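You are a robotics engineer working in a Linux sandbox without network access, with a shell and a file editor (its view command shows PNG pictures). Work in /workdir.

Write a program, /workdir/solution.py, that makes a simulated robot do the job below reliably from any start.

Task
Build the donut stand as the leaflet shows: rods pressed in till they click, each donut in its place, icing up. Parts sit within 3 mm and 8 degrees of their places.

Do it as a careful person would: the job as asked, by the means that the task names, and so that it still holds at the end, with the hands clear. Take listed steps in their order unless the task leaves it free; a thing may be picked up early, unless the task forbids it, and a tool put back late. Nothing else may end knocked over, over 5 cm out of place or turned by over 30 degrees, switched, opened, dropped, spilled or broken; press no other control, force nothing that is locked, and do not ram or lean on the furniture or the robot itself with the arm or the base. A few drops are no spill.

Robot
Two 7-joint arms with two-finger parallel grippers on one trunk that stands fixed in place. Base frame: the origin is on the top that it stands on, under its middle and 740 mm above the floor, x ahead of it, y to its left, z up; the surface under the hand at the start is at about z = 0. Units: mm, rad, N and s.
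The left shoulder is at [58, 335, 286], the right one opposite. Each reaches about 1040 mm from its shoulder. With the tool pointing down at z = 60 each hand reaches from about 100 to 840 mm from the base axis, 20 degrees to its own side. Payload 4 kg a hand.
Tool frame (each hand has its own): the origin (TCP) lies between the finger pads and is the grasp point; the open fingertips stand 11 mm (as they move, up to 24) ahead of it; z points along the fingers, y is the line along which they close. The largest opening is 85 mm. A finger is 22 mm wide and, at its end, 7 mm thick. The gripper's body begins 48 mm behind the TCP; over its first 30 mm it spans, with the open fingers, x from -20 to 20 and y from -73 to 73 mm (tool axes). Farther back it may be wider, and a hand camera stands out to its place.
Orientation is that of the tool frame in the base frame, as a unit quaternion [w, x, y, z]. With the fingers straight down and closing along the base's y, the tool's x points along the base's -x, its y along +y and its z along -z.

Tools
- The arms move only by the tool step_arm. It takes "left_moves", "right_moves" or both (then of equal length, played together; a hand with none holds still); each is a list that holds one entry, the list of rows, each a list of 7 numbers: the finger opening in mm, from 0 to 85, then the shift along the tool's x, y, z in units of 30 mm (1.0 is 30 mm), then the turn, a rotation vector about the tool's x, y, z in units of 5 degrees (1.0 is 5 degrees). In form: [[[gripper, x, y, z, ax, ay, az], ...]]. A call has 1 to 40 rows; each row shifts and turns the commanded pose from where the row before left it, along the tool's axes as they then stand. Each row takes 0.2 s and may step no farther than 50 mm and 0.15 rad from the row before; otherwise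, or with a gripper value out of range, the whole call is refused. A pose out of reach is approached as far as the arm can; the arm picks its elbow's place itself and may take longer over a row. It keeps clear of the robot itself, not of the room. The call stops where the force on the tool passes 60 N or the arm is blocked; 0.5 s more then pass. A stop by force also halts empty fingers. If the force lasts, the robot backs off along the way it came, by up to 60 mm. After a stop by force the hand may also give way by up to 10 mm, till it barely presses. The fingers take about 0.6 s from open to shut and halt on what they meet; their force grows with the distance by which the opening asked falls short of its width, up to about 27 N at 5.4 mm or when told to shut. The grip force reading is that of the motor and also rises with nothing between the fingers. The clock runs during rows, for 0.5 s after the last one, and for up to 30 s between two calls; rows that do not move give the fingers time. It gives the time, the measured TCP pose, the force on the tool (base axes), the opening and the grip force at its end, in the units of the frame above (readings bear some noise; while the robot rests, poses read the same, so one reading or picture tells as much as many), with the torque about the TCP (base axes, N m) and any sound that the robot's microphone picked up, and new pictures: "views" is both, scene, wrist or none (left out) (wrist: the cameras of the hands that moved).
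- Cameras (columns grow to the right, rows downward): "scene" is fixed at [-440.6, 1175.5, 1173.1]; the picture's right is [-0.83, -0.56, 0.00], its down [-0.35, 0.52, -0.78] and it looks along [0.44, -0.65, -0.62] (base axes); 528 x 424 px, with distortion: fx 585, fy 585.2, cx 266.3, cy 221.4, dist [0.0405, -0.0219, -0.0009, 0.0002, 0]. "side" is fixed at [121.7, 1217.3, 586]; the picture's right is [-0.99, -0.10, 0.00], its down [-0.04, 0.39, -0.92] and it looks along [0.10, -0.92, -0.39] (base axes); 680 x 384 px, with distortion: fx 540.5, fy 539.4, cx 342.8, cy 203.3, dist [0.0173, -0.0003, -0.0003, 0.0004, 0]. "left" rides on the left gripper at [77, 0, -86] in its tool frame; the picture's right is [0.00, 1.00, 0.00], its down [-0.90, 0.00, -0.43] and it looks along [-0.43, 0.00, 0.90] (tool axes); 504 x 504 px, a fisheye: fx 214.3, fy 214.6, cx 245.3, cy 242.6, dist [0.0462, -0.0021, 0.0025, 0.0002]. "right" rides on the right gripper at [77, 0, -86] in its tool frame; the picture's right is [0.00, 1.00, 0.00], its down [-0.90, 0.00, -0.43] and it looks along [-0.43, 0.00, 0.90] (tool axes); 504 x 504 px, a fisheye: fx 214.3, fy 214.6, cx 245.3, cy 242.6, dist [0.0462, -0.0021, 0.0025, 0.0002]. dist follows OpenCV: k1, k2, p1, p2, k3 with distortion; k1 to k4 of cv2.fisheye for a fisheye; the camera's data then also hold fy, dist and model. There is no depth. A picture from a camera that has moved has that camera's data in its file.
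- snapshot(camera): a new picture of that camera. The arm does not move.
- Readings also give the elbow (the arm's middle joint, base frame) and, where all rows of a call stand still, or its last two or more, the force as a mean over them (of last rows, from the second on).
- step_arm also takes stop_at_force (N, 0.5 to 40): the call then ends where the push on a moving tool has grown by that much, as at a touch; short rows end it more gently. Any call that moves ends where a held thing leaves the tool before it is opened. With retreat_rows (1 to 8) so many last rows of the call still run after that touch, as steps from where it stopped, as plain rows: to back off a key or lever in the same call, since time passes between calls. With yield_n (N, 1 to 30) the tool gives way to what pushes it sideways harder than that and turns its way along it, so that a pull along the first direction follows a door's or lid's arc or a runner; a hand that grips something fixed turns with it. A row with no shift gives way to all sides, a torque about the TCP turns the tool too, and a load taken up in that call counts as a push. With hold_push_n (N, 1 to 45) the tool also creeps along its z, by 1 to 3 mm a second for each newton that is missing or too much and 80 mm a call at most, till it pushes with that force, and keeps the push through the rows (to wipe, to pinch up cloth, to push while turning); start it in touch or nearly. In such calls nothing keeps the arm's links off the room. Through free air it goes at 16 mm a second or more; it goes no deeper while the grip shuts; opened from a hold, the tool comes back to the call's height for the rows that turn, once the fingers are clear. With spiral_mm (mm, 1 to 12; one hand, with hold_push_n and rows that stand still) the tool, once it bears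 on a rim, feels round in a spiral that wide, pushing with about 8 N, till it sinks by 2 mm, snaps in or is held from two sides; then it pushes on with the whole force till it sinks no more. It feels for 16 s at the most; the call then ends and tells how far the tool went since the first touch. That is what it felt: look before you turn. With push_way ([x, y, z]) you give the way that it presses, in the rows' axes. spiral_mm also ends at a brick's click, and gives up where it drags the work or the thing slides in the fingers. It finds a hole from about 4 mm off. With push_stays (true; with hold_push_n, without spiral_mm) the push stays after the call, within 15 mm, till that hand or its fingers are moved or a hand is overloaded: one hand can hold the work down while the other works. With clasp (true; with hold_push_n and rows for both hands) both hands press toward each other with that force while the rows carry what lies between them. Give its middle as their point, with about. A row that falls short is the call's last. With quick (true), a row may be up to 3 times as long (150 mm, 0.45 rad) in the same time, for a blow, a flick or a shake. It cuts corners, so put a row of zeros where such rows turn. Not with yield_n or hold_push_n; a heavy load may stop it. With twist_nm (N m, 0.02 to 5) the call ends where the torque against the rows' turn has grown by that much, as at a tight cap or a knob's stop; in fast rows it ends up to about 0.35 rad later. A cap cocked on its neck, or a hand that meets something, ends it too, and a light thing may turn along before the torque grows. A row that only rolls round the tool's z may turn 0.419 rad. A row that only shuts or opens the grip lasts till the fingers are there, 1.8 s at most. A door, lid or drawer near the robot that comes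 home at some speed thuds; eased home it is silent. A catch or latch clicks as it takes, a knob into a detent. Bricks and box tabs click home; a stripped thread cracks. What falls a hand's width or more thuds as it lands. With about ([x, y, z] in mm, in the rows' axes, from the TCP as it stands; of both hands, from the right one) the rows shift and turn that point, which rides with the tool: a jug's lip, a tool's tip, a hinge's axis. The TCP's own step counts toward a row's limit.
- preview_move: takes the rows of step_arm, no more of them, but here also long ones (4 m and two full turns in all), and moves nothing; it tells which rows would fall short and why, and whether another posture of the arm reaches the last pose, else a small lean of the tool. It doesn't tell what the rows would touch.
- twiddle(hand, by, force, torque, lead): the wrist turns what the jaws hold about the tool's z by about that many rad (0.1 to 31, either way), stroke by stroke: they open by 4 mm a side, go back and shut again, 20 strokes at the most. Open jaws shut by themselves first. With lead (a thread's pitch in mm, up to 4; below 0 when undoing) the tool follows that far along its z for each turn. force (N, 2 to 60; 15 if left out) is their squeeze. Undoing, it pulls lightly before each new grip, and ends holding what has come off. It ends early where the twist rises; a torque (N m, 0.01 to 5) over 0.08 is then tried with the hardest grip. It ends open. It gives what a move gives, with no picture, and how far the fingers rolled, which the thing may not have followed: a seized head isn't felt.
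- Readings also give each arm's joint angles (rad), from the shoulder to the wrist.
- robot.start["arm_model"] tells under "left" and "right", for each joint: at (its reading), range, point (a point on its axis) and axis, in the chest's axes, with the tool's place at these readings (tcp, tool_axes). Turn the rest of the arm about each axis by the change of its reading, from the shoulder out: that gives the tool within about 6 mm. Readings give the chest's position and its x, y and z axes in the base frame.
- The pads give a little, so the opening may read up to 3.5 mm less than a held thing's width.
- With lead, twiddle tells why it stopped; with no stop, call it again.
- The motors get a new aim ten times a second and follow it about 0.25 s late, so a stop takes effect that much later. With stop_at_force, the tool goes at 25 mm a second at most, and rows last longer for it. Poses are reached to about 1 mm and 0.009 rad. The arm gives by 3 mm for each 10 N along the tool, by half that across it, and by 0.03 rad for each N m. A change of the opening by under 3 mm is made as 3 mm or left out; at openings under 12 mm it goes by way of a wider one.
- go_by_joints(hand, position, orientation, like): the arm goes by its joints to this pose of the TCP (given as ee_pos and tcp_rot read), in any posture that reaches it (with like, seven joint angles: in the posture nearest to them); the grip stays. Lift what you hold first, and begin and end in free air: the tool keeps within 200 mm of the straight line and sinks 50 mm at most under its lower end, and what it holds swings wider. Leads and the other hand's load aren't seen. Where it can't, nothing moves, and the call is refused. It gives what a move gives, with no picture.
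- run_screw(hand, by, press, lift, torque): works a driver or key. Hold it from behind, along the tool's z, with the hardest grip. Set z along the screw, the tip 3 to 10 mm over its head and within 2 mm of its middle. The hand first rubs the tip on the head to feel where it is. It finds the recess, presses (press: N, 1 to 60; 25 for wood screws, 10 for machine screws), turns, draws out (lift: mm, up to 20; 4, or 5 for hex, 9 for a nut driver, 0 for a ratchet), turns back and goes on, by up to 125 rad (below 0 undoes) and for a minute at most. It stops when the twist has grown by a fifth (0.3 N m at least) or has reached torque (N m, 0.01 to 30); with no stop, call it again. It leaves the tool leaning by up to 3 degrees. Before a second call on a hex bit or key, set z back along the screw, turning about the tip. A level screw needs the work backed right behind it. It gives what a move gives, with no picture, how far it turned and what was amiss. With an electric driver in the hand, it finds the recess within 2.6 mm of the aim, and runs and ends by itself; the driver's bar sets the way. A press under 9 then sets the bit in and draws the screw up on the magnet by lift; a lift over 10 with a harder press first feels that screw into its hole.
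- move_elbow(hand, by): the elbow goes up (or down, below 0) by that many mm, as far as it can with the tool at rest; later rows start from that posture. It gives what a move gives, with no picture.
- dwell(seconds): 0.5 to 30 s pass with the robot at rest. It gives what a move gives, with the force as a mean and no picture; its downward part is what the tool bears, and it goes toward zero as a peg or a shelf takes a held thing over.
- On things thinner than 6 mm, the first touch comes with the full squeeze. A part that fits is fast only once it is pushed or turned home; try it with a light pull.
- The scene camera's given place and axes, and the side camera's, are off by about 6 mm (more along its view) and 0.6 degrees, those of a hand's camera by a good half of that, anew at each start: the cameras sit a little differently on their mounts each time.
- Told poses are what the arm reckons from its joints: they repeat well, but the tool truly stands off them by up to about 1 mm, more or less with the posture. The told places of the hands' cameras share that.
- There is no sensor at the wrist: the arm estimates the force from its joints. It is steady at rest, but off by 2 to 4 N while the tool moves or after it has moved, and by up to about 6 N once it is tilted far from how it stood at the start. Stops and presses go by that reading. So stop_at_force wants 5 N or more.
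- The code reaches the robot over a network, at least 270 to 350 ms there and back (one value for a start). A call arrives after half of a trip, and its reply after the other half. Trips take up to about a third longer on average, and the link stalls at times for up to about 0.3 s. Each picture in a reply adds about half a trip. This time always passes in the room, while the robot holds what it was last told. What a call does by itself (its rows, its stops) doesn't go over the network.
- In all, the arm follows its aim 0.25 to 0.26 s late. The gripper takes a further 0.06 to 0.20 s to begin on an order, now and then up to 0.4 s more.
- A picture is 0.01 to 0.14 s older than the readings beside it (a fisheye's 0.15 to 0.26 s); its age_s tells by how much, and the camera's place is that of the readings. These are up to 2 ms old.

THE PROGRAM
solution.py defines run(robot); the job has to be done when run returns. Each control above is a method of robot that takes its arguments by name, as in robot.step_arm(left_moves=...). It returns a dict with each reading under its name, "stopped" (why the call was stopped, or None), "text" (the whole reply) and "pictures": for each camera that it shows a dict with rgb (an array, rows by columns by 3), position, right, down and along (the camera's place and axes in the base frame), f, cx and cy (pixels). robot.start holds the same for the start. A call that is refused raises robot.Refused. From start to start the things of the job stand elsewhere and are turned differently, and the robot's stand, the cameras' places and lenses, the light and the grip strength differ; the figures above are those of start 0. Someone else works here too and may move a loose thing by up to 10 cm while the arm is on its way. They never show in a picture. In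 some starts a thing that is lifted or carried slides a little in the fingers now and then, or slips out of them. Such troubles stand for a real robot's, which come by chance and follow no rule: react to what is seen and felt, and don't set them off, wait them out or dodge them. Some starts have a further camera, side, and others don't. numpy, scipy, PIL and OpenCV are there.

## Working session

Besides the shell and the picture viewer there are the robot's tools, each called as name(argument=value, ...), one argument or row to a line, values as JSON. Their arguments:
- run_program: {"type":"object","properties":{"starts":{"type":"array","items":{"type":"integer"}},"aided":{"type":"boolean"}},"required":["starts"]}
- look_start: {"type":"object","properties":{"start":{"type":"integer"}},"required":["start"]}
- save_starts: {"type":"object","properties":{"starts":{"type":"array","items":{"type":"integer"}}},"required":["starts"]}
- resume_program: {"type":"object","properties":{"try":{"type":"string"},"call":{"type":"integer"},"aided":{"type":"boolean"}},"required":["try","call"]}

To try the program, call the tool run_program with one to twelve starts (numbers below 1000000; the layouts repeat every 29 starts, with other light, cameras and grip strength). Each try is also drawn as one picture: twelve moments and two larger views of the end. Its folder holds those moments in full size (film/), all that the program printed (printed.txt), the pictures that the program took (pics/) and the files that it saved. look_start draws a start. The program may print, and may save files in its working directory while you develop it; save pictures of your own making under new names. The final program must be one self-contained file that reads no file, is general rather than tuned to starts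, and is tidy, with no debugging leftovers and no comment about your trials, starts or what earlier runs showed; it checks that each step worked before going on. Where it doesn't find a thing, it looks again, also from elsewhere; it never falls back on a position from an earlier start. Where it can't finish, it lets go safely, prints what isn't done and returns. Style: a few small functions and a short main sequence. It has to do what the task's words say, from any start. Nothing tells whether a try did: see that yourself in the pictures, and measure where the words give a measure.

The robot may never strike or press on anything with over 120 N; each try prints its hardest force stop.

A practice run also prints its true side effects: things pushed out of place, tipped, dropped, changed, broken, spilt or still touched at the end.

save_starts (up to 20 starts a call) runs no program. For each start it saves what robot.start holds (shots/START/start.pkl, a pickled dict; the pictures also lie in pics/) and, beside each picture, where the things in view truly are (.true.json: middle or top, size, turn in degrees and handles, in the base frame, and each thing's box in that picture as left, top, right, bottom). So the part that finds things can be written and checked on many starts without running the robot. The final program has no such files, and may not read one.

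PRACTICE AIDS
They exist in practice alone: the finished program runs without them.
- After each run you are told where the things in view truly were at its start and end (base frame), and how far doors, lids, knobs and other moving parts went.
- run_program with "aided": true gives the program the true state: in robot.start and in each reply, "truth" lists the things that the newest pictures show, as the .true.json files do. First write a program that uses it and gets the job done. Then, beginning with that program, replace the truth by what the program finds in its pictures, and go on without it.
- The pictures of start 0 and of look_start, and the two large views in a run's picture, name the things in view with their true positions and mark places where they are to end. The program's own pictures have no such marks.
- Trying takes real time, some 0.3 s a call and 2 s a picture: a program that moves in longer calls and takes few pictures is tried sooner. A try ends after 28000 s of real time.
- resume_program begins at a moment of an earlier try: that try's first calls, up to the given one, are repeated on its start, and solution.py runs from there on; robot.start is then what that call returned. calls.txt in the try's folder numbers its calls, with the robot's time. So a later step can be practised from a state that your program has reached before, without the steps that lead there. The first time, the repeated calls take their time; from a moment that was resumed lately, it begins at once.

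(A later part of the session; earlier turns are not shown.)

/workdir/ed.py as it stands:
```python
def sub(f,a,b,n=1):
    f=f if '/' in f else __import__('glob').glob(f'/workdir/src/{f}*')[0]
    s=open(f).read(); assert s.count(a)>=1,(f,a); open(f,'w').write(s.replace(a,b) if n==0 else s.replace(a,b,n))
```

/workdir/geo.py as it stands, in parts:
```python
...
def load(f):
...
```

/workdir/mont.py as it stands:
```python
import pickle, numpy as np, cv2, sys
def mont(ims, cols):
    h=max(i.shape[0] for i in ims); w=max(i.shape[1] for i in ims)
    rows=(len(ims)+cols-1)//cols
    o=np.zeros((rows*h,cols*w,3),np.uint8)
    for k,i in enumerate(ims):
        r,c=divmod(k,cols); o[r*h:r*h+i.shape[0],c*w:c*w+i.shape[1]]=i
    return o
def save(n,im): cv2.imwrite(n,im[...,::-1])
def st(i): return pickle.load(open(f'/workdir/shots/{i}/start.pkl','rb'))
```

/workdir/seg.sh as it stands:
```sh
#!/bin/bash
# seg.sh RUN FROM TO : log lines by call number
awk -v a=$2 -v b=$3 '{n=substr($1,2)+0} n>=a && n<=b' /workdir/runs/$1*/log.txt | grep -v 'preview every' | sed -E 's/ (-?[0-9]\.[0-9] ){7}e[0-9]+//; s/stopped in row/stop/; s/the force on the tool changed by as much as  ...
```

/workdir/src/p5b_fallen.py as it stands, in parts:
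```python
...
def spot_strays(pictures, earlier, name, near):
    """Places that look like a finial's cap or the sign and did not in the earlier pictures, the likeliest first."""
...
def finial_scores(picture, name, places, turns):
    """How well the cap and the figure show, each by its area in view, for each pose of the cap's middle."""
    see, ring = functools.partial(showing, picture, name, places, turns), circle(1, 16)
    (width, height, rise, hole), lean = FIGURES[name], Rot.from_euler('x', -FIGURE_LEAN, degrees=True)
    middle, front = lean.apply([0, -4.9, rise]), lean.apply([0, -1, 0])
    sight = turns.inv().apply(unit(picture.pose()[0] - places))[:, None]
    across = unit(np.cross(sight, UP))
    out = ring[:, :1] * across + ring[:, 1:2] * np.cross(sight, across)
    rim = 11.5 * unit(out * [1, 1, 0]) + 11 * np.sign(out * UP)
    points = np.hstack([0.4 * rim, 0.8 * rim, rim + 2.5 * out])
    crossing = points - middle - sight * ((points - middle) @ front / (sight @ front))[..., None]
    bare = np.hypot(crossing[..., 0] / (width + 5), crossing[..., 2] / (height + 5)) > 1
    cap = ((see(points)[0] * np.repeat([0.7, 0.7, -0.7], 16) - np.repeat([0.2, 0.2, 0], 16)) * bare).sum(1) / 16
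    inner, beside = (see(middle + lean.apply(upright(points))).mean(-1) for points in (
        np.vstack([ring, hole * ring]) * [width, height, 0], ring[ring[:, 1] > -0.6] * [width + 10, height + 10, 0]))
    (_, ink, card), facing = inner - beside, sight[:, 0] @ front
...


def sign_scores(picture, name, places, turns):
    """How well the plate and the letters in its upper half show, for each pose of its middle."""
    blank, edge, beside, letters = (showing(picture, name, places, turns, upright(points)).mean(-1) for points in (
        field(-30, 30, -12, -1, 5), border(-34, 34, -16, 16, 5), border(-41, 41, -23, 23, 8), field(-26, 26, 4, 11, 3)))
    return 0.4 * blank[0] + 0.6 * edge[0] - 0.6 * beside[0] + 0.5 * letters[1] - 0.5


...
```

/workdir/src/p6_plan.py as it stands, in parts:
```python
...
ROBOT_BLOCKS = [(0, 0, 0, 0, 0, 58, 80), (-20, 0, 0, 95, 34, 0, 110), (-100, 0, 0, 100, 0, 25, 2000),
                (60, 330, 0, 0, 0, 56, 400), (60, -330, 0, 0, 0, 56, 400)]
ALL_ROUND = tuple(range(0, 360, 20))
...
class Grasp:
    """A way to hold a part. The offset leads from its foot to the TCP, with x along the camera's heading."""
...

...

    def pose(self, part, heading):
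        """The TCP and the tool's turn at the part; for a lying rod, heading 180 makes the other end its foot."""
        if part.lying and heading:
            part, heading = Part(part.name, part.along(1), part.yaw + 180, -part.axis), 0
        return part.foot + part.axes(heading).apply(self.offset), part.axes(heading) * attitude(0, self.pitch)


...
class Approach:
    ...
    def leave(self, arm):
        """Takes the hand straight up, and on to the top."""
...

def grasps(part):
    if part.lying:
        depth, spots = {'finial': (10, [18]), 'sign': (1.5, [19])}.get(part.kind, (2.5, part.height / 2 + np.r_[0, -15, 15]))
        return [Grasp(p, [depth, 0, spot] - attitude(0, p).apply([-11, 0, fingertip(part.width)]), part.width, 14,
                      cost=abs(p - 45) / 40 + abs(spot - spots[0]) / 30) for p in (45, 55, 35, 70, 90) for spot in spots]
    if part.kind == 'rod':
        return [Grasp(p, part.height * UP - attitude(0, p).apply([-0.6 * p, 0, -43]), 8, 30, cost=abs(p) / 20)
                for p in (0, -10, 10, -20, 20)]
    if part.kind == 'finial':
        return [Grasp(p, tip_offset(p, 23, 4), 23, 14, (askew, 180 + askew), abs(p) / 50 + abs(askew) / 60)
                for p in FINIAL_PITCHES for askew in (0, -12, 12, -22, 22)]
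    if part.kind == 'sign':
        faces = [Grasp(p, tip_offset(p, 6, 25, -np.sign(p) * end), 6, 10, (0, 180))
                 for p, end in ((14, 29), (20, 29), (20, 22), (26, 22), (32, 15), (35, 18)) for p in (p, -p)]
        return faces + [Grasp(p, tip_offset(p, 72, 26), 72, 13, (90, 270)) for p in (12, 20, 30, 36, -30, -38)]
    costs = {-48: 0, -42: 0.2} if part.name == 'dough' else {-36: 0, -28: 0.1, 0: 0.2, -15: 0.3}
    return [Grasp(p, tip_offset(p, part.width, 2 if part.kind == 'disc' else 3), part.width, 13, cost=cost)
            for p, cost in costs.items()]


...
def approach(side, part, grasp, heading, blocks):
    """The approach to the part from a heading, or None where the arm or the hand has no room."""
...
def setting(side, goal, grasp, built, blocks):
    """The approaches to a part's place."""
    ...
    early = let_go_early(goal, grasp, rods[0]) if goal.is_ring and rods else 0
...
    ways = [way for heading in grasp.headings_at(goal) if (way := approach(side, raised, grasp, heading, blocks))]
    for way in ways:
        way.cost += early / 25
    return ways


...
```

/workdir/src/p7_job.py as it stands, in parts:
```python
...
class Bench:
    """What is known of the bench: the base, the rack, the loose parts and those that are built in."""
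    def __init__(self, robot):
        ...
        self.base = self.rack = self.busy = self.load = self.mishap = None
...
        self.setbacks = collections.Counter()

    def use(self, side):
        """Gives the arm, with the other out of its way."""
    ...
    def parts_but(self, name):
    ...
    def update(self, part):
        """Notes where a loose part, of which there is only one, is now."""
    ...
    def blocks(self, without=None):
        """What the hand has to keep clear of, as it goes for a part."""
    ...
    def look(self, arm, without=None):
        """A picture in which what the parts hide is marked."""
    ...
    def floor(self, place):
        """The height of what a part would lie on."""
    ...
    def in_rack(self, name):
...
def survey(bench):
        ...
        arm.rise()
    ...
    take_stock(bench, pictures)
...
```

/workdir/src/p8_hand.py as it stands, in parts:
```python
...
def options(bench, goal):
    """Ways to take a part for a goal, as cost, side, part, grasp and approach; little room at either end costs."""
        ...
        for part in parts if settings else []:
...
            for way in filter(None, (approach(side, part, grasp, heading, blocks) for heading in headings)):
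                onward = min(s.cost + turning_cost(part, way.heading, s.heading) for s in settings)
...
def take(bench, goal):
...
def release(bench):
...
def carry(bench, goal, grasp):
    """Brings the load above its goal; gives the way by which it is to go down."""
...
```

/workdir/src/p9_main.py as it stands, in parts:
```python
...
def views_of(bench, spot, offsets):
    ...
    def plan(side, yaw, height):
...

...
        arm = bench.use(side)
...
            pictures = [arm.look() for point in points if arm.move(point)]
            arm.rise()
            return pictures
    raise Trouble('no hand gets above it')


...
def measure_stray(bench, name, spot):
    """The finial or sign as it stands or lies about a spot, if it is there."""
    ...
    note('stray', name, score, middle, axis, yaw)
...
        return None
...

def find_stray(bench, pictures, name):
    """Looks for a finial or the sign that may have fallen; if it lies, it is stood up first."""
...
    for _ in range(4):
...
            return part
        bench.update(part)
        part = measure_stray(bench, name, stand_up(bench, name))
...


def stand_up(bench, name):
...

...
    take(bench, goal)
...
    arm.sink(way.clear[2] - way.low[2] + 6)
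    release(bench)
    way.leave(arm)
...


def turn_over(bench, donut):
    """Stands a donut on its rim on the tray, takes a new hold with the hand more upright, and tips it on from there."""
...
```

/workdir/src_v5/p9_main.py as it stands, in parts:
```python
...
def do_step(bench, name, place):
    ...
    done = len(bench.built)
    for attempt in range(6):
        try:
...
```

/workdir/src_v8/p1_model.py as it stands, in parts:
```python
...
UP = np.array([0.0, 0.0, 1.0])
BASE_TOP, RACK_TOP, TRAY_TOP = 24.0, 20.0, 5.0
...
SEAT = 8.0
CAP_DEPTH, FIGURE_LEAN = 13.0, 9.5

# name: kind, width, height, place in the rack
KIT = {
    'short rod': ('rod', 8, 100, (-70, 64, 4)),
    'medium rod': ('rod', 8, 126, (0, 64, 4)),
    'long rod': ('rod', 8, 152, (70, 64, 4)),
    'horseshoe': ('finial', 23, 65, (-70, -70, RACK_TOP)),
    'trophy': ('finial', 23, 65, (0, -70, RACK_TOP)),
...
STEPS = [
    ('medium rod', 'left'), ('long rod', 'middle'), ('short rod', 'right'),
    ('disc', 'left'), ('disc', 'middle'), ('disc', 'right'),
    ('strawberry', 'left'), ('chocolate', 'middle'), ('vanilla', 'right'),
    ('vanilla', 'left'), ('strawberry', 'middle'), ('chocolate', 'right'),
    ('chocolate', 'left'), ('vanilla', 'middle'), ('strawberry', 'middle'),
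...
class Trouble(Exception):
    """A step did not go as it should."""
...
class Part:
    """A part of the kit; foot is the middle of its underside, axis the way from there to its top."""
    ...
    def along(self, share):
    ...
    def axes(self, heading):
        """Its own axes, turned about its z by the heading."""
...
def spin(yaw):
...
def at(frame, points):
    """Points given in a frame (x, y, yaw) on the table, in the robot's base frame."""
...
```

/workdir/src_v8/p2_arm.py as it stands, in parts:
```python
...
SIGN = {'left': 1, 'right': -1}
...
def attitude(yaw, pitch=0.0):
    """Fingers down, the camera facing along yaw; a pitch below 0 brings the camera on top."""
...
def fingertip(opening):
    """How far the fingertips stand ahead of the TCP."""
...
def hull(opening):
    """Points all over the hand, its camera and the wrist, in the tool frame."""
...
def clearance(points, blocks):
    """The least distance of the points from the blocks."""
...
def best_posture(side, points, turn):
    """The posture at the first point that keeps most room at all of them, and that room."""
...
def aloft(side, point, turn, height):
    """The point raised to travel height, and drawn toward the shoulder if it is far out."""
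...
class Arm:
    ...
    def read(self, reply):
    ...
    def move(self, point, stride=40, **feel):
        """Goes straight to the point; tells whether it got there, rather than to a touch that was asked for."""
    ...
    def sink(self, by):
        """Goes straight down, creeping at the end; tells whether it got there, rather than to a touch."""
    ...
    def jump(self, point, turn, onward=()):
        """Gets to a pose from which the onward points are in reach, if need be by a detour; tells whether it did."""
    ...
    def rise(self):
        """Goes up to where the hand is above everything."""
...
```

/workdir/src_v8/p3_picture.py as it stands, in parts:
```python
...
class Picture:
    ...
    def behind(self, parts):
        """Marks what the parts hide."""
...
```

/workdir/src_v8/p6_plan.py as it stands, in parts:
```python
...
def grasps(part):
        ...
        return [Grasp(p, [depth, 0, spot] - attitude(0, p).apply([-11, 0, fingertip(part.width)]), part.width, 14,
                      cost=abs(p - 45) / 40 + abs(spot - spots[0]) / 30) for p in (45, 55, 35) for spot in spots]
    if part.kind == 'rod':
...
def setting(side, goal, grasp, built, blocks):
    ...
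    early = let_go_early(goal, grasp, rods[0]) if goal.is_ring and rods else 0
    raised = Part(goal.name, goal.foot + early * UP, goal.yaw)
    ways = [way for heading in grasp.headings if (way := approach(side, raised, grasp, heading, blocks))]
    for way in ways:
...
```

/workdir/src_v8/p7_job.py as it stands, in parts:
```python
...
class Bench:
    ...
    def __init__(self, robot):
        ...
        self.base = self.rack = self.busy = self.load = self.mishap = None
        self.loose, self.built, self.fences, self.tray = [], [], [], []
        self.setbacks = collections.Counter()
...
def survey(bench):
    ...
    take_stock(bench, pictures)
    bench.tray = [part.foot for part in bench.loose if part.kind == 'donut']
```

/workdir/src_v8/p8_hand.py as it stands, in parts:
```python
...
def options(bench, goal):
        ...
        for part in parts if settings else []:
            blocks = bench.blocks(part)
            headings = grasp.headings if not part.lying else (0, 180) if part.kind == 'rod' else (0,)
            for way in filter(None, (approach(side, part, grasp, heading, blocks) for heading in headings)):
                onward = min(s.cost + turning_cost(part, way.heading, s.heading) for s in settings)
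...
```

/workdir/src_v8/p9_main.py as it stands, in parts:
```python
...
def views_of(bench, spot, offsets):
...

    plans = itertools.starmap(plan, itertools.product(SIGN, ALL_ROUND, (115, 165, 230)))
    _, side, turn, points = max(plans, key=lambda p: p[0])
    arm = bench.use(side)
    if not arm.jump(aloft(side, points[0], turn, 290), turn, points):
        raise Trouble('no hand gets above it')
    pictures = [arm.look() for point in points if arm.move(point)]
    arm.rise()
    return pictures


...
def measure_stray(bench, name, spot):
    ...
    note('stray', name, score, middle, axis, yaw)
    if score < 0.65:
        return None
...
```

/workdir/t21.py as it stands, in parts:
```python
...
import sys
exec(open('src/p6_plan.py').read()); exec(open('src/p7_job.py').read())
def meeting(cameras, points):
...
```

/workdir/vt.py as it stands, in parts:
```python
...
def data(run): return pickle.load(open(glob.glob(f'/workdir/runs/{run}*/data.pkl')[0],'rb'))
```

```bash
cd /workdir && cat > /tmp/e1.py <<'E'
from ed import sub
sub('p5b','''    figure = WI * ink * (facing > 0) + WC * card - W0
    return cap + abs(facing) * figure - (turns.apply(UP)[:, 2] < -0.45)''',
'''    return cap + abs(facing) * (1.6 * ink * (facing > 0) + 0.8 * card - 0.2) - (turns.apply(UP)[:, 2] < -0.45)''')
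sub('p5b',"+ 0.5 * letters[1]\n","+ 0.5 * letters[1] - 0.5\n")
sub('p9',"if score < 0.65:","if score < 0.15:")
sub('p9','''    plans = itertools.starmap(plan, itertools.product(SIGN, ALL_ROUND, (115, 165, 230)))
    _, side, turn, points = max(plans, key=lambda p: p[0])
    arm = bench.use(side)
    if not arm.jump(aloft(side, points[0], turn, 290), turn, points):
        raise Trouble('no hand gets above it')
    pictures = [arm.look() for point in points if arm.move(point)]
    arm.rise()
    return pictures
''','''    plans = [max((plan(side, yaw, height) for yaw in ALL_ROUND for height in (115, 165, 230)), key=lambda p: p[0])
             for side in SIGN]
    for _, side, turn, points in sorted(plans, key=lambda p: -p[0] - SIGN[p[1]] * spot[1] / 1000):
        arm = bench.use(side)
        if arm.jump(aloft(side, points[0], turn, 290), turn, points):
            pictures = [arm.look() for point in points if arm.move(point)]
            arm.rise()
            return pictures
    raise Trouble('no hand gets above it')
''')
s=open('src/p9_main.py').read()
a=s.index('def find_stray('); b=s.index('def turn_over(')
s=s[:a]+'''def find_stray(bench, pictures, name):
    """Looks for a finial or the sign that may have fallen; if it lies, it is stood up first."""
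    now = [picture.behind(bench.parts_but(name)) for picture in pictures]
    earlier = [picture.behind([bench.in_rack(name)]) for picture in bench.first_pictures]
    spots = spot_strays(now, earlier, name, bench.mishap)[:2]
    part = next(filter(None, (measure_stray(bench, name, spot) for spot in spots)), None)
    for _ in range(4):
        if not part or not part.lying:
            return part
        bench.update(part)
        part = measure_stray(bench, name, stand_up(bench, name))
    raise Trouble('it does not stay standing')


def stand_up(bench, name):
    """Stands a finial or the sign that lies on a free spot, or if it lies too cramped for that, lays it there."""
    def cost(goal):
        return min((choice[0] for choice in options(bench, goal)), default=np.inf) + 3 * goal.lying

    spots = [*at(bench.rack, [[x, 15, RACK_TOP] for x in (-37, 37)]), *bench.tray[::2]]
    rest = (3 if name == 'sign' else 11.5) * UP
    goal = min([Part(name, spot) for spot in spots] + [Part(name, spot + rest, yaw, spin(yaw).apply([1, 0, 0]))
                                                       for spot in spots for yaw in (90, 270)], key=cost)
    take(bench, goal)
    arm, grasp = bench.load.arm, bench.load.grasp
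    grasp.slack = grasp.slack if goal.lying else 34  # wide enough to let the figure out
    way = carry(bench, goal, grasp)
    arm.sink(way.clear[2] - way.low[2] + 6)
    release(bench)
    way.leave(arm)
    return goal.foot


'''+s[b:]
open('src/p9_main.py','w').write(s)
sub('p7',"self.loose, self.built, self.fences, self.tray = [], [], [], []","self.loose, self.built, self.fences, self.tray, self.first_pictures = [], [], [], [], []")
sub('p7',"    bench.tray = [part.foot for part in bench.loose if part.kind == 'donut']","    bench.tray, bench.first_pictures = [part.foot for part in bench.loose if part.kind == 'donut'], pictures")
sub('p6','''    def pose(self, part, heading):''','''    def headings_at(self, part):
        return self.headings if not part.lying else (0, 180) if part.kind == 'rod' else (0,)

    def pose(self, part, heading):''')
sub('p6',"for p in (45, 55, 35) for spot in spots]","for p in (45, 55, 35, 70, 90) for spot in spots]")
sub('p6','''    raised = Part(goal.name, goal.foot + early * UP, goal.yaw)
    ways = [way for heading in grasp.headings if''','''    raised = Part(goal.name, goal.foot + early * UP, goal.yaw, goal.axis)
    ways = [way for heading in grasp.headings_at(goal) if''')
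sub('p8','''            blocks = bench.blocks(part)
            headings = grasp.headings if not part.lying else (0, 180) if part.kind == 'rod' else (0,)
''','''            blocks, headings = bench.blocks(part), grasp.headings_at(part)
''')
E
python3 /tmp/e1.py; cat > d14.py <<'E'
# planner-only test: share of random lying poses for which a stand-up exists
import glob,pickle,types,sys,time
for _f in sorted(glob.glob('/workdir/src/p[1-9]*_*.py')): exec(open(_f).read())
def note(*a): pass
def bench_of(st):
    b=Bench.__new__(Bench); b.base,b.rack,b.busy,b.fences=np.array(st['base']),np.array(st['rack']),st['busy'],st['fences']
    b.tray=[np.array(t) for t in st['tray']]; b.setbacks=collections.Counter()
    b.loose,b.built=([Part(n,np.array(f),y) for n,f,y in st[k]] for k in ('loose','built')); return b
def goals(b,name):
    spots = [*at(b.rack, [[x, 15, RACK_TOP] for x in (-37, 37)]), *b.tray[::2]]; rest=(3 if name=='sign' else 11.5)*UP
    return [Part(name,s) for s in spots],[Part(name,s+rest,y,spin(y).apply([1,0,0])) for s in spots for y in (90,270)]
def cost(b,g): return min((c[0] for c in options(b,g)),default=np.inf)
if __name__=='__main__':
  rng=np.random.default_rng(int(sys.argv[1])); C=collections.Counter(); t=time.time()
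  for f in sorted(glob.glob('runs/04[68]*/states.pkl'))[int(sys.argv[1])::2]:
    S=pickle.load(open(f,'rb'))
    for k,name in ((15,'rose'),(17,'trophy'),(18,'sign')):
        if k not in S: continue
        for _ in range(3):
            b=bench_of(S[k][1]); s=rng.uniform(); p=b.in_rack(name).foot*(1-s)+s*b.goal(name,STEPS[k][1]).foot+rng.normal(0,45,3); y=rng.uniform(0,360); ax=spin(y).apply([1,0,0])
            p[2]=b.floor(p)+(3 if name=='sign' else 11.5); part=Part(name,p,y,ax)
            if b.floor(p)!=b.floor(part.along(1)) or clearance(np.array([part.along(q) for q in (0,.5,1)]),[k for q in b.parts_but(name) for k in q.blocks()]+ROBOT_BLOCKS)<12: continue
            b.update(part); up,ly=goals(b,name)
            if any(cost(b,g)<np.inf for g in up): r='direct'
            else:
                g=min(ly,key=lambda g:cost(b,g))
                if cost(b,g)==np.inf: r='none'; print(f,name,p.round(),round(y))
                else:
                    b.update(g); r='two' if any(cost(b,g)<np.inf for g in up) else 'stuck'
            C[name=='sign',r]+=1
  print(C,time.time()-t)
E
(python3 d14.py 0 > /tmp/o0 & python3 d14.py 1 > /tmp/o1; wait); cat /tmp/o0 /tmp/o1
```

```text
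runs/046_start100/states.pkl trophy [ 209. -305.   32.] 152
runs/046_start100/states.pkl trophy [ 286. -366.   32.] 222
runs/046_start100/states.pkl sign [ 168. -278.   23.] 129
runs/046_start100/states.pkl sign [ 285. -146.    3.] 141
runs/046_start102/states.pkl rose [ 277. -513.   12.] 121
runs/046_start102/states.pkl trophy [ 210. -467.   12.] 108
runs/046_start104/states.pkl sign [ 224. -275.   23.] 211
runs/046_start26/states.pkl trophy [246. -41.  12.] 137
runs/046_start26/states.pkl sign [ 317. -158.    3.] 124
runs/046_start26/states.pkl sign [318. 150.   3.] 292
runs/048_start108/states.pkl rose [ 252. -296.   32.] 217
Counter({(False, 'direct'): 8, (False, 'none'): 6, (True, 'direct'): 5, (True, 'none'): 5}) 47.700167655944824
runs/046_start101/states.pkl rose [271. -84.  36.] 112
runs/046_start101/states.pkl sign [311. -18.   3.] 22
runs/046_start101/states.pkl sign [ 198. -107.    3.] 302
runs/046_start105/states.pkl rose [ 157. -234.   12.] 261
runs/046_start105/states.pkl sign [ 192. -157.    3.] 285
runs/046_start23/states.pkl rose [239.  26.  36.] 180
runs/046_start23/states.pkl rose [259.  42.  36.] 54
runs/046_start23/states.pkl trophy [247.  54.  36.] 45
runs/046_start23/states.pkl sign [ 236. -111.    3.] 356
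runs/046_start8/states.pkl sign [247.  86.   3.] 258
runs/048_start109/states.pkl rose [ 168. -118.   12.] 218
Counter({(False, 'direct'): 9, (False, 'none'): 6, (True, 'none'): 5, (True, 'direct'): 5, (False, 'two'): 1}) 53.372697830200195
```

```bash
cd /workdir && cat > d15.py <<'E'
from d14 import *
import re
for l in (open('/tmp/o0').read()+open('/tmp/o1').read()).split('\n'):
    if not l.startswith('runs'): continue
    f,name=l.split()[:2]; v=[float(x) for x in re.findall(r'-?\d+\.?',l.split(name,1)[1])]; k={'rose':15,'trophy':17,'sign':18}[name]
    b=bench_of(pickle.load(open(f,'rb'))[k][1]); part=Part(name,np.array(v[:3]),v[3],spin(v[3]).apply([1,0,0])); b.update(part)
    picks=[(s,g.pitch) for s in SIGN for g in grasps(part) if approach(s,part,g,0,b.blocks(part))]
    g=grasps(part)[-1]; low,turn=g.pose(part,0); P=low+turn.apply(hull(g.opening)); B=b.blocks(part)
    cl=[clearance(P,[k]) for k in B]; j=int(np.argmin(cl))
    print(f[5:17],name,v,picks,'| gap',round(cl[j]),np.round(B[j]).tolist(),'room',[round(best_posture(s,[low],turn)[1],2) for s in SIGN])
E
python3 d15.py
```

```text
046_start100 trophy [209.0, -305.0, 32.0, 152.0] [] | gap 8 [173.0, -350.0, 277.0, 36.0, 3.0, 0.0, 41.0] room [0.45, np.float64(-1.07)]
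046_start100 trophy [286.0, -366.0, 32.0, 222.0] [] | gap 50 [300.0, -679.0, 0.0, 500.0, 200.0, 0.0, 70.0] room [np.float64(-0.16), np.float64(-0.16)]
046_start100 sign [168.0, -278.0, 23.0, 129.0] [] | gap -11 [60, -330, 0, 0, 0, 56, 400] room [0.45, np.float64(-1.43)]
046_start100 sign [285.0, -146.0, 3.0, 141.0] [] | gap 0 [278.0, -55.0, 328.0, 144.0, 67.0, 0.0, 24.0] room [np.float64(0.41), np.float64(0.14)]
046_start102 rose [277.0, -513.0, 12.0, 121.0] [] | gap 0 [354.0, -358.0, 272.0, 144.0, 67.0, 0.0, 24.0] room [np.float64(-2.29), np.float64(0.14)]
046_start102 trophy [210.0, -467.0, 12.0, 108.0] [] | gap 30 [354.0, -360.0, 272.0, 144.0, 67.0, 0.0, 24.0] room [np.float64(-1.29), np.float64(-0.59)]
046_start104 sign [224.0, -275.0, 23.0, 211.0] [] | gap 50 [60, -330, 0, 0, 0, 56, 400] room [0.45, np.float64(-0.89)]
046_start26/ trophy [246.0, -41.0, 12.0, 137.0] [] | gap 0 [252.0, 57.0, 152.0, 144.0, 67.0, 0.0, 24.0] room [np.float64(0.31), np.float64(0.22)]
046_start26/ sign [317.0, -158.0, 3.0, 124.0] [] | gap 0 [312.0, -276.0, 255.0, 104.0, 114.0, 0.0, 20.0] room [0.45, np.float64(0.16)]
046_start26/ sign [318.0, 150.0, 3.0, 292.0] [] | gap 0 [253.0, 59.0, 152.0, 144.0, 67.0, 0.0, 24.0] room [np.float64(0.17), 0.45]
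048_start108 rose [252.0, -296.0, 32.0, 217.0] [] | gap 0 [237.0, -249.0, 251.0, 21.0, 7.0, 0.0, 85.0] room [0.45, np.float64(-0.57)]
046_start101 rose [271.0, -84.0, 36.0, 112.0] [] | gap -4 [210.0, -58.0, 0.0, 0.0, 0.0, 27.0, 106.0] room [0.41, np.float64(0.24)]
046_start101 sign [311.0, -18.0, 3.0, 22.0] [] | gap -8 [210.0, -56.0, 0.0, 0.0, 0.0, 27.0, 106.0] room [np.float64(0.32), np.float64(0.29)]
046_start101 sign [198.0, -107.0, 3.0, 302.0] [] | gap -11 [210.0, -56.0, 0.0, 0.0, 0.0, 27.0, 106.0] room [np.float64(0.38), np.float64(0.11)]
046_start105 rose [157.0, -234.0, 12.0, 261.0] [] | gap 19 [60, -330, 0, 0, 0, 56, 400] room [np.float64(0.37), np.float64(-1.34)]
046_start105 sign [192.0, -157.0, 3.0, 285.0] [] | gap 0 [224.0, -68.0, 275.0, 21.0, 7.0, 0.0, 160.0] room [np.float64(0.18), np.float64(-0.42)]
046_start23/ rose [239.0, 26.0, 36.0, 180.0] [] | gap -16 [208.0, 92.0, 0.0, 0.0, 0.0, 27.0, 132.0] room [np.float64(0.27), np.float64(0.34)]
046_start23/ rose [259.0, 42.0, 36.0, 54.0] [] | gap -19 [208.0, 92.0, 0.0, 0.0, 0.0, 27.0, 132.0] room [np.float64(0.27), np.float64(0.39)]
046_start23/ trophy [247.0, 54.0, 36.0, 45.0] [] | gap -26 [207.0, 92.0, 0.0, 0.0, 0.0, 27.0, 132.0] room [np.float64(0.25), np.float64(0.39)]
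046_start23/ sign [236.0, -111.0, 3.0, 356.0] [] | gap 0 [310.0, -243.0, 257.0, 104.0, 114.0, 0.0, 20.0] room [np.float64(0.4), np.float64(0.13)]
046_start8/s sign [247.0, 86.0, 3.0, 258.0] [] | gap 0 [318.0, 101.0, 271.0, 144.0, 67.0, 0.0, 24.0] room [np.float64(0.16), np.float64(0.35)]
048_start109 rose [168.0, -118.0, 12.0, 218.0] [] | gap 0 [264.0, -235.0, 253.0, 104.0, 114.0, 0.0, 20.0] room [np.float64(0.39), np.float64(-0.17)]
```

```bash
cd /workdir && cat > /tmp/e1.py <<'E'
from ed import sub
s=open('src/p6_plan.py').read()
a=s.index('def grasps(part):'); b=s.index("    if part.kind == 'rod':\n        return [Grasp(p, part.height * UP")
s=s[:a]+'''def lying_grasp(part, pitch, aside):
    """A hold with the pads' lowest corners just off the ground; at a pitch of 90 the hand comes straight down."""
    lean = np.sign(90 - pitch)
    corner = [10, 0, 11 + 7 * lean] if part.kind == 'finial' else [min(part.width, 8) / 2 - 1.5, 0, part.height / 2 + aside]
    offset = corner - attitude(0, pitch).apply([-11 * lean, 0, fingertip(part.width)])
    return Grasp(pitch, offset, part.width, 14, cost=abs(pitch - 45) / 40 + abs(aside) / 30)


def grasps(part):
    if part.lying:
        return [lying_grasp(part, pitch, aside) for pitch in (45, 55, 35, 70, 90, 110, 125)
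                for aside in ((0, -15, 15) if part.kind == 'rod' else (0,))]
'''+s[b:]
s=s.replace("[min(part.width, 8) / 2 - 1.5, 0, part.height / 2 + aside]","[2.5 if part.kind == 'rod' else 1.5, 0, part.height / 2 + aside]")
s=s.replace("""    corner = [10, 0, 11 + 7 * lean] if part.kind == 'finial' else [2.5 if part.kind == 'rod' else 1.5, 0, part.height / 2 + aside]
    offset = corner - attitude""","""    spot = 11 + 7 * lean if part.kind == 'finial' else part.height / 2 + aside
    offset = [HALF_THICKNESS[part.kind] - 1.5, 0, spot] - attitude""")
open('src/p6_plan.py','w').write(s)
sub('p1',"CAP_DEPTH, FIGURE_LEAN = 13.0, 9.5\n","CAP_DEPTH, FIGURE_LEAN = 13.0, 9.5\nHALF_THICKNESS = {'rod': 4.0, 'finial': 11.5, 'sign': 3.0}\n")
sub('p9',"rest = (3 if name == 'sign' else 11.5) * UP","rest = HALF_THICKNESS[KIT[name][0]] * UP")
E
python3 /tmp/e1.py; python3 - <<'E'
s=open('/workdir/d14.py').read()
s=s.replace("if b.floor(p)!=b.floor(part.along(1)) or","if len({b.floor(part.foot+part.axes(0).apply([0,y,z])) for y in (-part.width/2-4,part.width/2+4) for z in (0,part.height)})>1 or").replace("range(3):","range(6):")
open('/workdir/d14.py','w').write(s)
E
(python3 d14.py 0 > /tmp/o0 & python3 d14.py 1 > /tmp/o1; wait); grep -h Counter /tmp/o0 /tmp/o1; python3 d15.py | cut -c1-170
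```

```text
Counter({(False, 'direct'): 16, (True, 'direct'): 8, (True, 'none'): 2, (False, 'two'): 1}) 38.363178730010986
Counter({(True, 'direct'): 15, (False, 'direct'): 12, (False, 'none'): 5, (False, 'two'): 1, (True, 'none'): 1, (True, 'two'): 1}) 69.04896998405457
046_start100 sign [296.0, -122.0, 27.0, 38.0] [] | gap -8 [286.0, -42.0, 0.0, 0.0, 0.0, 27.0, 54.0] room [0.45, np.float64(-1.13)]
046_start104 sign [246.0, -161.0, 3.0, 50.0] [] | gap -6 [60, -330, 0, 0, 0, 56, 400] room [0.45, np.float64(-1.87)]
046_start101 rose [226.0, -18.0, 36.0, 349.0] [] | gap -26 [210.0, -58.0, 0.0, 0.0, 0.0, 27.0, 106.0] room [np.float64(0.36), np.float64(0.4)]
046_start101 trophy [243.0, -96.0, 36.0, 69.0] [] | gap -9 [210.0, -56.0, 0.0, 0.0, 0.0, 27.0, 54.0] room [0.45, np.float64(-1.36)]
046_start105 trophy [257.0, -270.0, 32.0, 57.0] [] | gap 0 [235.0, -273.0, 269.0, 36.0, 3.0, 0.0, 41.0] room [np.float64(-0.47), np.float64(-1.4)]
046_start105 sign [172.0, -218.0, 3.0, 95.0] [] | gap 0 [329.0, -275.0, 269.0, 104.0, 114.0, 0.0, 20.0] room [np.float64(0.09), np.float64(-1.4)]
046_start23/ trophy [229.0, -17.0, 12.0, 234.0] [] | gap -4 [284.0, 147.0, 0.0, 0.0, 0.0, 12.0, 117.0] room [0.41, 0.45]
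048_start109 rose [188.0, -226.0, 32.0, 258.0] [] | gap -4 [221.0, -221.0, 0.0, 0.0, 0.0, 12.0, 42.0] room [0.41, 0.45]
```

```bash
cd /workdir && grep -n "STEP 2\|STEP 3" runs/048_start108/log.txt; ./seg.sh 048_start108 128 275 150 | grep -v "dwel" | awk 'NR<=45 || NR>100' | head -130
```

```text
166:#138 t322 STEP 2 short rod right
376:#298 t617 STEP 3 disc left
#128 t308  . step r 304.8 45.3 128.1 F 1.2 -0.8 0.9 w 8.00 21.00 
#129 t312  . step r 304.8 45.7 119.0 F 0.4 -0.3 1.2 w 7.60 20.30 stop 12: force
#129 t312 tried [0.00 0.00 0.00] [-0.64 -0.22 -14.70] 19.00 [0.40 -0.30 1.20]
#130 t313  . step r 305.1 46.1 118.9 F -0.2 -1.0 6.8 w 7.60 21.00 
#131 t314  . step r 304.9 46.8 118.5 F 0.1 -0.8 11.6 w 7.60 20.60 
#132 t315  . step r 305.4 45.4 116.3 F -1.2 -2.6 13.7 w 7.60 21.00 heard: snap
#132 t315 pressed [305.40 45.40 116.30] [-1.20 -2.60 13.70]
#133 t316  . step r 305.4 45.5 116.3 F -0.3 -2.1 3.4 w 7.60 20.60 
#134 t318  . step r 305.5 46.7 116.1 F 0.2 0.2 0.9 w 38.00 0.10 
#135 t319  . step r 305.4 46.1 131.6 F 0.3 -0.4 0.0 w 38.00 0.10 
#136 t321  . step r 305.5 46.3 284.4 F 0.6 0.6 -0.4 w 38.00 0.10 
#137 t322  . step r 304.8 44.2 329.8 F 0.2 1.5 -0.5 w 38.00 0.20 
#138 t322 picture 22
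#138 t322 base [-0.10 0.08 0.01] 0.93
#138 t322 STEP 2 short rod right
#138 t322 take short rod right 0 8 80 0.60
#139 t325  . step r 304.8 44.6 328.8 F 0.2 1.1 -0.1 w 38.00 0.00 
#140 t330  . go_b r 386.0 -223.5 276.9 F 1.1 0.1 0.0 w 38.00 0.10 
#142 t332  . step r 385.7 -222.9 175.3 F -0.1 0.7 -1.1 w 38.00 0.00 
#143 t334  . step r 385.9 -223.1 130.3 F 0.3 1.1 -0.9 w 38.00 0.00 
#144 t334 picture 23
#144 t334 rack [0.08 0.05 -0.08] 1.00
#145 t336  . step r 386.0 -223.3 130.7 F 0.3 1.0 -0.8 w 38.00 0.00 
#146 t337  . step r 385.9 -223.5 115.0 F 0.3 0.0 1.2 w 38.00 0.10 
#147 t338  . step r 385.8 -223.5 100.8 F -0.6 0.5 0.1 w 38.00 0.00 
#148 t340  . step r 386.0 -223.7 61.2 F 0.1 -0.4 0.1 w 38.00 0.00 
#149 t342  . step r 386.2 -223.9 61.5 F -0.3 -0.7 0.4 w 8.00 20.80 
#150 t344 grip 8.00 20.80 [0.10 -0.42 0.50]
#151 t346  . step r 386.4 -223.6 86.2 F 0.8 -0.8 -0.8 w 8.00 20.60 
#152 t347  . step r 385.9 -223.3 176.5 F 0.8 -0.9 0.0 w 8.00 20.70 
#153 t349  . step r 385.5 -223.4 277.6 F 0.9 0.4 -1.3 w 8.00 21.00 
#153 t349 set 40 0.49
#154 t356  . go_b r 306.9 -50.7 277.1 F 0.6 -0.9 -0.6 w 8.00 20.80 
#156 t358  . step r 307.1 -51.4 231.8 F 0.0 -0.5 0.8 w 8.00 21.00 
#157 t359  . step r 308.1 -51.5 136.1 F 0.3 -0.6 0.5 w 8.00 20.90 
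#158 t359 picture 24
#158 t359 base [0.36 0.17 0.05] 0.96
#159 t361  . step r 308.1 -51.3 136.4 F 0.1 -0.6 0.7 w 8.00 20.70 
#160 t362  . step r 319.0 -41.6 109.4 F -0.1 -0.7 0.6 w 8.00 20.70 
#161 t369  . step r 318.5 -40.9 80.6 F 0.1 -0.8 -1.3 w 7.60 21.30 stop 28: force
#161 t369 touch [-0.69 0.46 -0.90] [0.10 -0.80 -1.30]
#162 t370  . step r 319.1 -42.0 85.4 F 0.1 0.7 -1.6 w 7.60 20.10 
#163 t370 picture 25
#163 t370 foot [-0.11 0.30 0.00] 1.00
#164 t372  . step r 308.0 -51.5 84.8 F 1.3 0.4 0.3 w 7.60 20.60 
#206 t434  . step r 307.4 -53.7 84.0 F 0.4 0.1 0.4 w 7.60 21.00 
#207 t437  . step r 308.3 -54.4 80.0 F 0.5 0.4 1.7 w 7.60 20.80 stop 7: force
#207 t437 tried [2.60 -1.30 0.00] [2.55 -1.34 -0.60] 19.00 [0.50 0.40 1.70]
#208 t438  . step r 308.4 -54.6 84.1 F 0.7 0.9 1.0 w 7.60 20.70 
#209 t439  . step r 310.5 -52.9 83.8 F 1.4 0.6 0.8 w 7.60 20.60 
#210 t441  . step r 310.3 -52.3 80.1 F 0.3 -0.1 1.4 w 7.60 21.10 stop 7: force
#210 t441 tried [2.60 1.30 0.00] [2.29 1.55 -0.50] 19.00 [0.30 -0.10 1.40]
#211 t442  . step r 310.0 -52.3 84.3 F 0.1 0.4 -0.5 w 7.60 20.10 
#212 t443  . step r 306.0 -54.2 83.4 F 0.6 0.1 -0.4 w 7.60 20.60 
#213 t445  . step r 305.8 -53.0 80.0 F 0.9 -0.3 1.2 w 7.60 20.80 stop 6: force
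#213 t445 tried [0.00 -2.60 0.00] [-0.16 -2.29 -0.60] 19.00 [0.90 -0.30 1.20]
#214 t446  . step r 305.5 -53.3 84.1 F 0.3 -0.6 0.5 w 7.60 21.20 
#215 t447  . step r 309.7 -49.4 84.2 F -0.3 -0.2 -0.1 w 7.60 21.40 
#216 t450  . step r 309.8 -50.4 79.9 F -0.3 -1.4 1.1 w 7.60 20.90 stop 7: force
#216 t450 tried [0.00 2.60 0.00] [0.53 2.43 -0.70] 19.00 [-0.30 -1.40 1.10]
#217 t451  . step r 309.6 -50.1 84.2 F -0.5 -0.5 -0.5 w 7.60 20.10 
#218 t452  . step r 304.7 -52.3 83.5 F 0.2 -0.5 0.7 w 7.60 21.20 
#219 t454  . step r 304.8 -51.9 79.8 F -1.5 -0.9 -0.1 w 7.60 20.90 stop 7: force
#219 t454 tried [-1.30 -2.60 0.00] [-1.70 -2.46 -0.80] 19.00 [-1.50 -0.90 -0.10]
#220 t455  . step r 304.9 -52.0 84.2 F -1.4 -0.6 0.4 w 7.60 21.10 
#221 t456  . step r 309.1 -48.6 83.8 F 0.7 0.2 -0.7 w 7.60 20.80 
#222 t459  . step r 308.1 -49.2 80.0 F 1.7 0.2 1.0 w 7.60 21.00 stop 6: force
#222 t459 tried [-1.30 2.60 0.00] [-1.49 1.95 -0.60] 19.00 [1.70 0.20 1.00]
#223 t460  . step r 307.9 -49.4 84.0 F 0.2 -0.1 -0.6 w 7.60 20.50 
#224 t461  . step r 306.7 -54.4 83.5 F 1.6 -0.6 -0.6 w 7.60 20.90 
#225 t463  . step r 306.8 -54.4 79.9 F -0.5 0.5 1.2 w 7.60 21.10 stop 7: force
#225 t463 tried [1.30 -2.60 0.00] [1.55 -2.46 -0.70] 19.00 [-0.50 0.50 1.20]
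#226 t464  . step r 306.9 -54.3 84.2 F 1.1 0.5 -0.5 w 7.60 21.00 
#227 t465  . step r 311.1 -51.0 83.6 F 0.1 -0.4 -0.3 w 7.60 21.70 
#228 t467  . step r 310.0 -51.5 80.0 F 0.1 0.0 1.6 w 7.60 20.80 stop 6: force
#228 t467 tried [1.30 2.60 0.00] [1.49 1.86 -0.60] 19.00 [0.10 0.00 1.60]
#229 t468  . step r 310.1 -51.4 84.1 F -0.6 0.0 -1.0 w 7.60 20.80 
#229 t468 TROUBLE it does not go in
#230 t470  . step r 310.1 -50.8 220.2 F 0.1 0.2 -0.2 w 7.60 20.90 
#231 t471  . step r 309.9 -51.6 290.4 F -0.3 -0.3 -0.7 w 7.60 21.00 
#231 t471 set 80 0.60
#232 t478  . go_b r 386.4 -223.3 277.1 F -0.1 -0.3 0.3 w 7.60 20.90 
#234 t480  . step r 386.0 -223.2 175.9 F 0.2 -0.5 0.3 w 7.60 20.60 
#235 t482  . step r 385.9 -224.5 120.1 F 0.0 -1.1 0.5 w 7.60 20.40 
#236 t482 picture 26
#236 t482 rack [-0.08 -0.01 -0.02] 0.98
#237 t484  . step r 381.8 -238.9 105.0 F -0.1 -0.8 0.3 w 7.60 20.90 
#238 t490  . step r 381.6 -239.5 76.3 F 0.4 -0.9 1.2 w 7.60 21.00 stop 27: force
#238 t490 touch [0.37 -0.22 -0.30] [0.40 -0.90 1.20]
#239 t491  . step r 381.6 -239.2 80.4 F 0.6 -0.5 -0.4 w 7.60 20.70 
#240 t492  . step r 386.3 -223.8 88.3 F 0.0 -0.2 0.2 w 7.60 20.60 
#241 t497  . step r 386.0 -223.3 66.5 F 1.2 -1.6 0.3 w 7.60 20.30 
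#242 t499  . step r 386.0 -223.6 60.2 F -0.1 0.0 0.0 w 7.60 20.30 stop 9: force
#242 t499 tried [0.00 0.00 0.00] [-0.53 0.30 -12.10] 17 [-0.10 0.00 0.00]
#243 t501  . step r 386.0 -223.6 60.1 F -0.3 0.0 -0.2 w 37.60 0.00 
#244 t503  . step r 386.2 -224.2 75.8 F 0.4 -0.7 -0.3 w 37.60 0.10 
#245 t504  . step r 385.9 -224.0 176.8 F 0.6 -0.6 -0.3 w 37.60 0.10 
#246 t506  . step r 386.4 -223.2 277.1 F 0.7 -0.8 -0.4 w 37.60 0.00 
#247 t510  . go_b r 330.0 -620.1 330.4 F 0.2 -0.8 1.2 w 37.60 0.00 
#248 t510 picture 27
#249 t516  . go_b r 329.4 -199.7 330.0 F 0.6 -0.2 0.2 w 37.60 0.10 
#250 t516 picture 28
#251 t521  . go_b r 149.7 -820.6 350.4 F 0.3 0.2 0.0 w 37.60 0.10 
#252 t527  . go_b l 329.5 220.0 329.8 F -0.5 0.2 0.6 w 85.20 0.00 
#253 t527 picture 29
#253 t527 base [-30.93 -2.90 0.06] 0.98
#253 t527 rack [0.85 0.64 -0.01] 0.95
#253 t527 stock [303.08 -269.51 251.44] 19
#254 t538  . go_b l 349.3 41.6 290.3 F -1.3 -0.6 0.2 w 85.20 0.00 
#256 t540  . step l 349.0 41.8 178.8 F -1.7 -0.5 1.2 w 85.20 0.00 
#257 t540 picture 30
#258 t542  . step l 208.7 42.0 178.6 F -0.7 -0.3 -0.2 w 85.20 0.10 
#259 t542 picture 31
#260 t544  . step l 208.7 41.9 220.2 F -1.0 -0.3 -0.8 w 85.20 0.10 
#261 t546  . step l 209.2 41.5 290.3 F -1.0 -0.4 -0.3 w 85.20 0.10 
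#261 t546 lies 0.37 [202.00 41.46 90.00] [0.33 0.21] [202.66 22.23 32.77] [201.86 68.26 33.37] 46.03
#261 t546 take short rod left 0 8 260 0.49
#262 t550  . step l 209.1 41.5 290.1 F -1.0 -0.3 -0.1 w 37.60 0.10 
#263 t558  . go_b l 353.2 -166.9 276.9 F -1.3 -0.2 0.2 w 38.00 0.00 
#265 t560  . step l 386.5 -224.5 177.5 F 0.7 -0.3 0.6 w 38.00 0.00 
#266 t562  . step l 386.6 -223.5 130.9 F -0.4 0.3 1.1 w 38.00 0.00 
#267 t562 picture 32
#267 t562 rack [-0.24 -1.70 -0.22] 0.96
#268 t562 picture 33
#268 t562 lean 0.70 [0.52 -0.23 0.00]
#269 t564  . step l 386.4 -223.5 130.8 F -0.4 0.4 0.9 w 38.00 0.00 
#270 t565  . step l 386.4 -225.9 117.1 F -1.2 0.6 -0.5 w 38.00 0.10 
#271 t566  . step l 386.3 -226.0 101.4 F -0.9 -0.4 -0.5 w 38.00 0.00 
#272 t569  . step l 386.2 -225.5 60.0 F -0.9 0.5 0.2 w 37.60 0.00 
#273 t570  . step l 386.4 -225.2 60.5 F -1.0 0.4 0.2 w 7.60 20.50 
```

```bash
cd /workdir && python3 - <<'E'
from vt import *
D=data('048_start108')
for k in range(21,30):
    d=D[k]; print(k,d['n'],[(t['centre'],t['yaw']) for t in d['truth'] or [] if 'marble' in t['name']],d['base'].round(1))
E
./seg.sh 048_start108 164 206 130 | grep -v dwel | head -42; python3 crop.py 048_start108 24,25 170 1.5 2
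```

```text
21 126 [([290.0, 43.0, 12.0], -89.0)] [289.   43.4 271.3]
22 138 [([290.0, 43.0, 12.0], -89.0)] [289.   43.4 271.3]
23 144 [([290.0, 43.0, 12.0], -89.0)] [289.   43.4 271.3]
24 158 [([290.0, 43.0, 12.0], -89.0)] [289.   43.4 271.3]
25 163 [([259.0, 41.0, 12.0], -88.0)] [289.4  43.6 271.3]
26 236 [([259.0, 41.0, 12.0], -88.0)] [289.4  43.6 271.3]
27 248 [([259.0, 41.0, 12.0], -88.0)] [289.4  43.6 271.3]
28 250 [([259.0, 41.0, 12.0], -88.0)] [289.4  43.6 271.3]
29 253 [([259.0, 41.0, 12.0], -88.0)] [289.4  43.6 271.3]
#164 t372  . step r 308.0 -51.5 84.8 F 1.3 0.4 0.3 w 7.60 20.60 
#165 t374  . step r 307.6 -51.4 80.2 F 1.1 0.4 0.7 w 7.60 20.70 stop 7: force
#165 t374 tried [0.00 0.00 0.00] [-0.12 0.02 -0.40] 19.00 [1.10 0.40 0.70]
#166 t375  . step r 307.9 -51.1 84.5 F -0.6 -0.1 1.3 w 7.60 20.40 
#167 t376  . step r 307.8 -51.2 84.3 F -0.6 0.1 1.5 w 7.60 20.60 
#168 t378  . step r 308.0 -52.0 80.2 F 0.0 -0.5 1.0 w 7.60 20.70 stop 7: force
#168 t378 tried [0.00 0.00 0.00] [0.59 -0.08 -0.40] 19.00 [0.00 -0.50 1.00]
#169 t379  . step r 307.5 -52.1 84.0 F 1.2 0.1 0.4 w 7.60 20.70 
#170 t380  . step r 307.4 -50.5 84.0 F 0.9 -1.0 0.2 w 7.60 20.60 
#171 t383  . step r 307.1 -50.9 80.2 F 0.3 0.0 0.6 w 7.60 21.20 stop 8: force
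#171 t383 tried [-1.30 0.00 0.00] [-0.83 -0.03 -0.40] 19.00 [0.30 0.00 0.60]
#172 t384  . step r 306.8 -50.7 84.5 F 0.5 -0.1 -1.3 w 7.60 21.00 
#173 t385  . step r 308.2 -52.7 84.0 F -0.1 0.3 -0.4 w 7.60 20.40 
#174 t387  . step r 309.2 -52.3 80.2 F -0.2 -1.0 0.1 w 7.60 20.00 stop 7: force
#174 t387 tried [1.30 0.00 0.00] [1.61 0.62 -0.40] 19.00 [-0.20 -1.00 0.10]
#175 t389  . step r 308.9 -52.2 84.3 F -1.3 -0.1 0.3 w 7.60 21.10 
#176 t390  . step r 306.5 -52.5 84.2 F -0.4 -0.6 0.6 w 7.60 20.30 
#177 t392  . step r 307.1 -52.5 80.2 F -0.4 -0.1 1.0 w 7.60 20.90 stop 7: force
#177 t392 tried [0.00 -1.30 0.00] [0.27 -1.13 -0.40] 19.00 [-0.40 -0.10 1.00]
#178 t393  . step r 307.0 -52.7 84.1 F 0.1 0.5 -0.4 w 7.60 20.70 
#179 t394  . step r 308.2 -50.5 84.7 F 0.2 -0.6 0.2 w 7.60 21.40 
#180 t396  . step r 308.6 -50.8 80.2 F 0.8 0.0 0.7 w 7.60 20.50 stop 7: force
#180 t396 tried [0.00 1.30 0.00] [-0.02 1.12 -0.40] 19.00 [0.80 0.00 0.70]
#181 t398  . step r 308.5 -50.7 84.1 F 0.5 0.8 -0.3 w 7.60 20.40 
#182 t399  . step r 306.3 -51.4 84.2 F 0.0 0.0 -0.4 w 7.60 20.80 
#183 t401  . step r 306.2 -51.3 80.2 F 0.3 -0.9 0.3 w 7.60 20.30 stop 7: force
#183 t401 tried [-1.30 -1.30 0.00] [-1.22 -0.76 -0.40] 19.00 [0.30 -0.90 0.30]
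#184 t402  . step r 306.3 -51.5 84.7 F 0.3 -0.6 -0.3 w 7.60 21.10 
#185 t403  . step r 307.4 -50.6 84.0 F -0.3 -0.3 0.6 w 7.60 20.40 
#186 t406  . step r 307.7 -49.3 80.2 F 0.6 -0.5 1.0 w 7.60 21.10 stop 7: force
#186 t406 tried [-1.30 1.30 0.00] [-1.73 1.68 -0.40] 19.00 [0.60 -0.50 1.00]
#187 t407  . step r 307.8 -49.6 84.6 F 0.4 -0.2 -1.0 w 7.60 20.60 
#188 t408  . step r 306.9 -54.2 84.2 F 0.6 -0.2 -0.6 w 7.60 21.30 
#189 t410  . step r 307.2 -53.7 80.4 F 1.5 -0.6 0.7 w 7.60 20.40 stop 6: force
#189 t410 tried [1.30 -1.30 0.00] [1.25 -1.60 -0.20] 19.00 [1.50 -0.60 0.70]
#190 t411  . step r 307.1 -53.7 84.5 F 0.8 -0.5 -0.3 w 7.60 20.70 
#191 t412  . step r 309.8 -52.2 83.8 F 0.6 -0.4 0.3 w 7.60 21.00 
#192 t415  . step r 309.0 -52.0 80.1 F -0.7 -0.6 0.8 w 7.60 21.20 stop 7: force
#192 t415 tried [1.30 1.30 0.00] [1.16 0.88 -0.50] 19.00 [-0.70 -0.60 0.80]
#193 t416  . step r 310.2 -51.3 84.2 F 0.1 -0.8 -0.9 w 7.60 20.50 
#194 t417  . step r 304.8 -50.0 84.0 F 0.9 -0.4 -0.8 w 7.60 20.00 
#195 t419  . step r 305.3 -50.3 80.3 F 0.9 0.4 -1.1 w 7.60 21.20 stop 7: force
```

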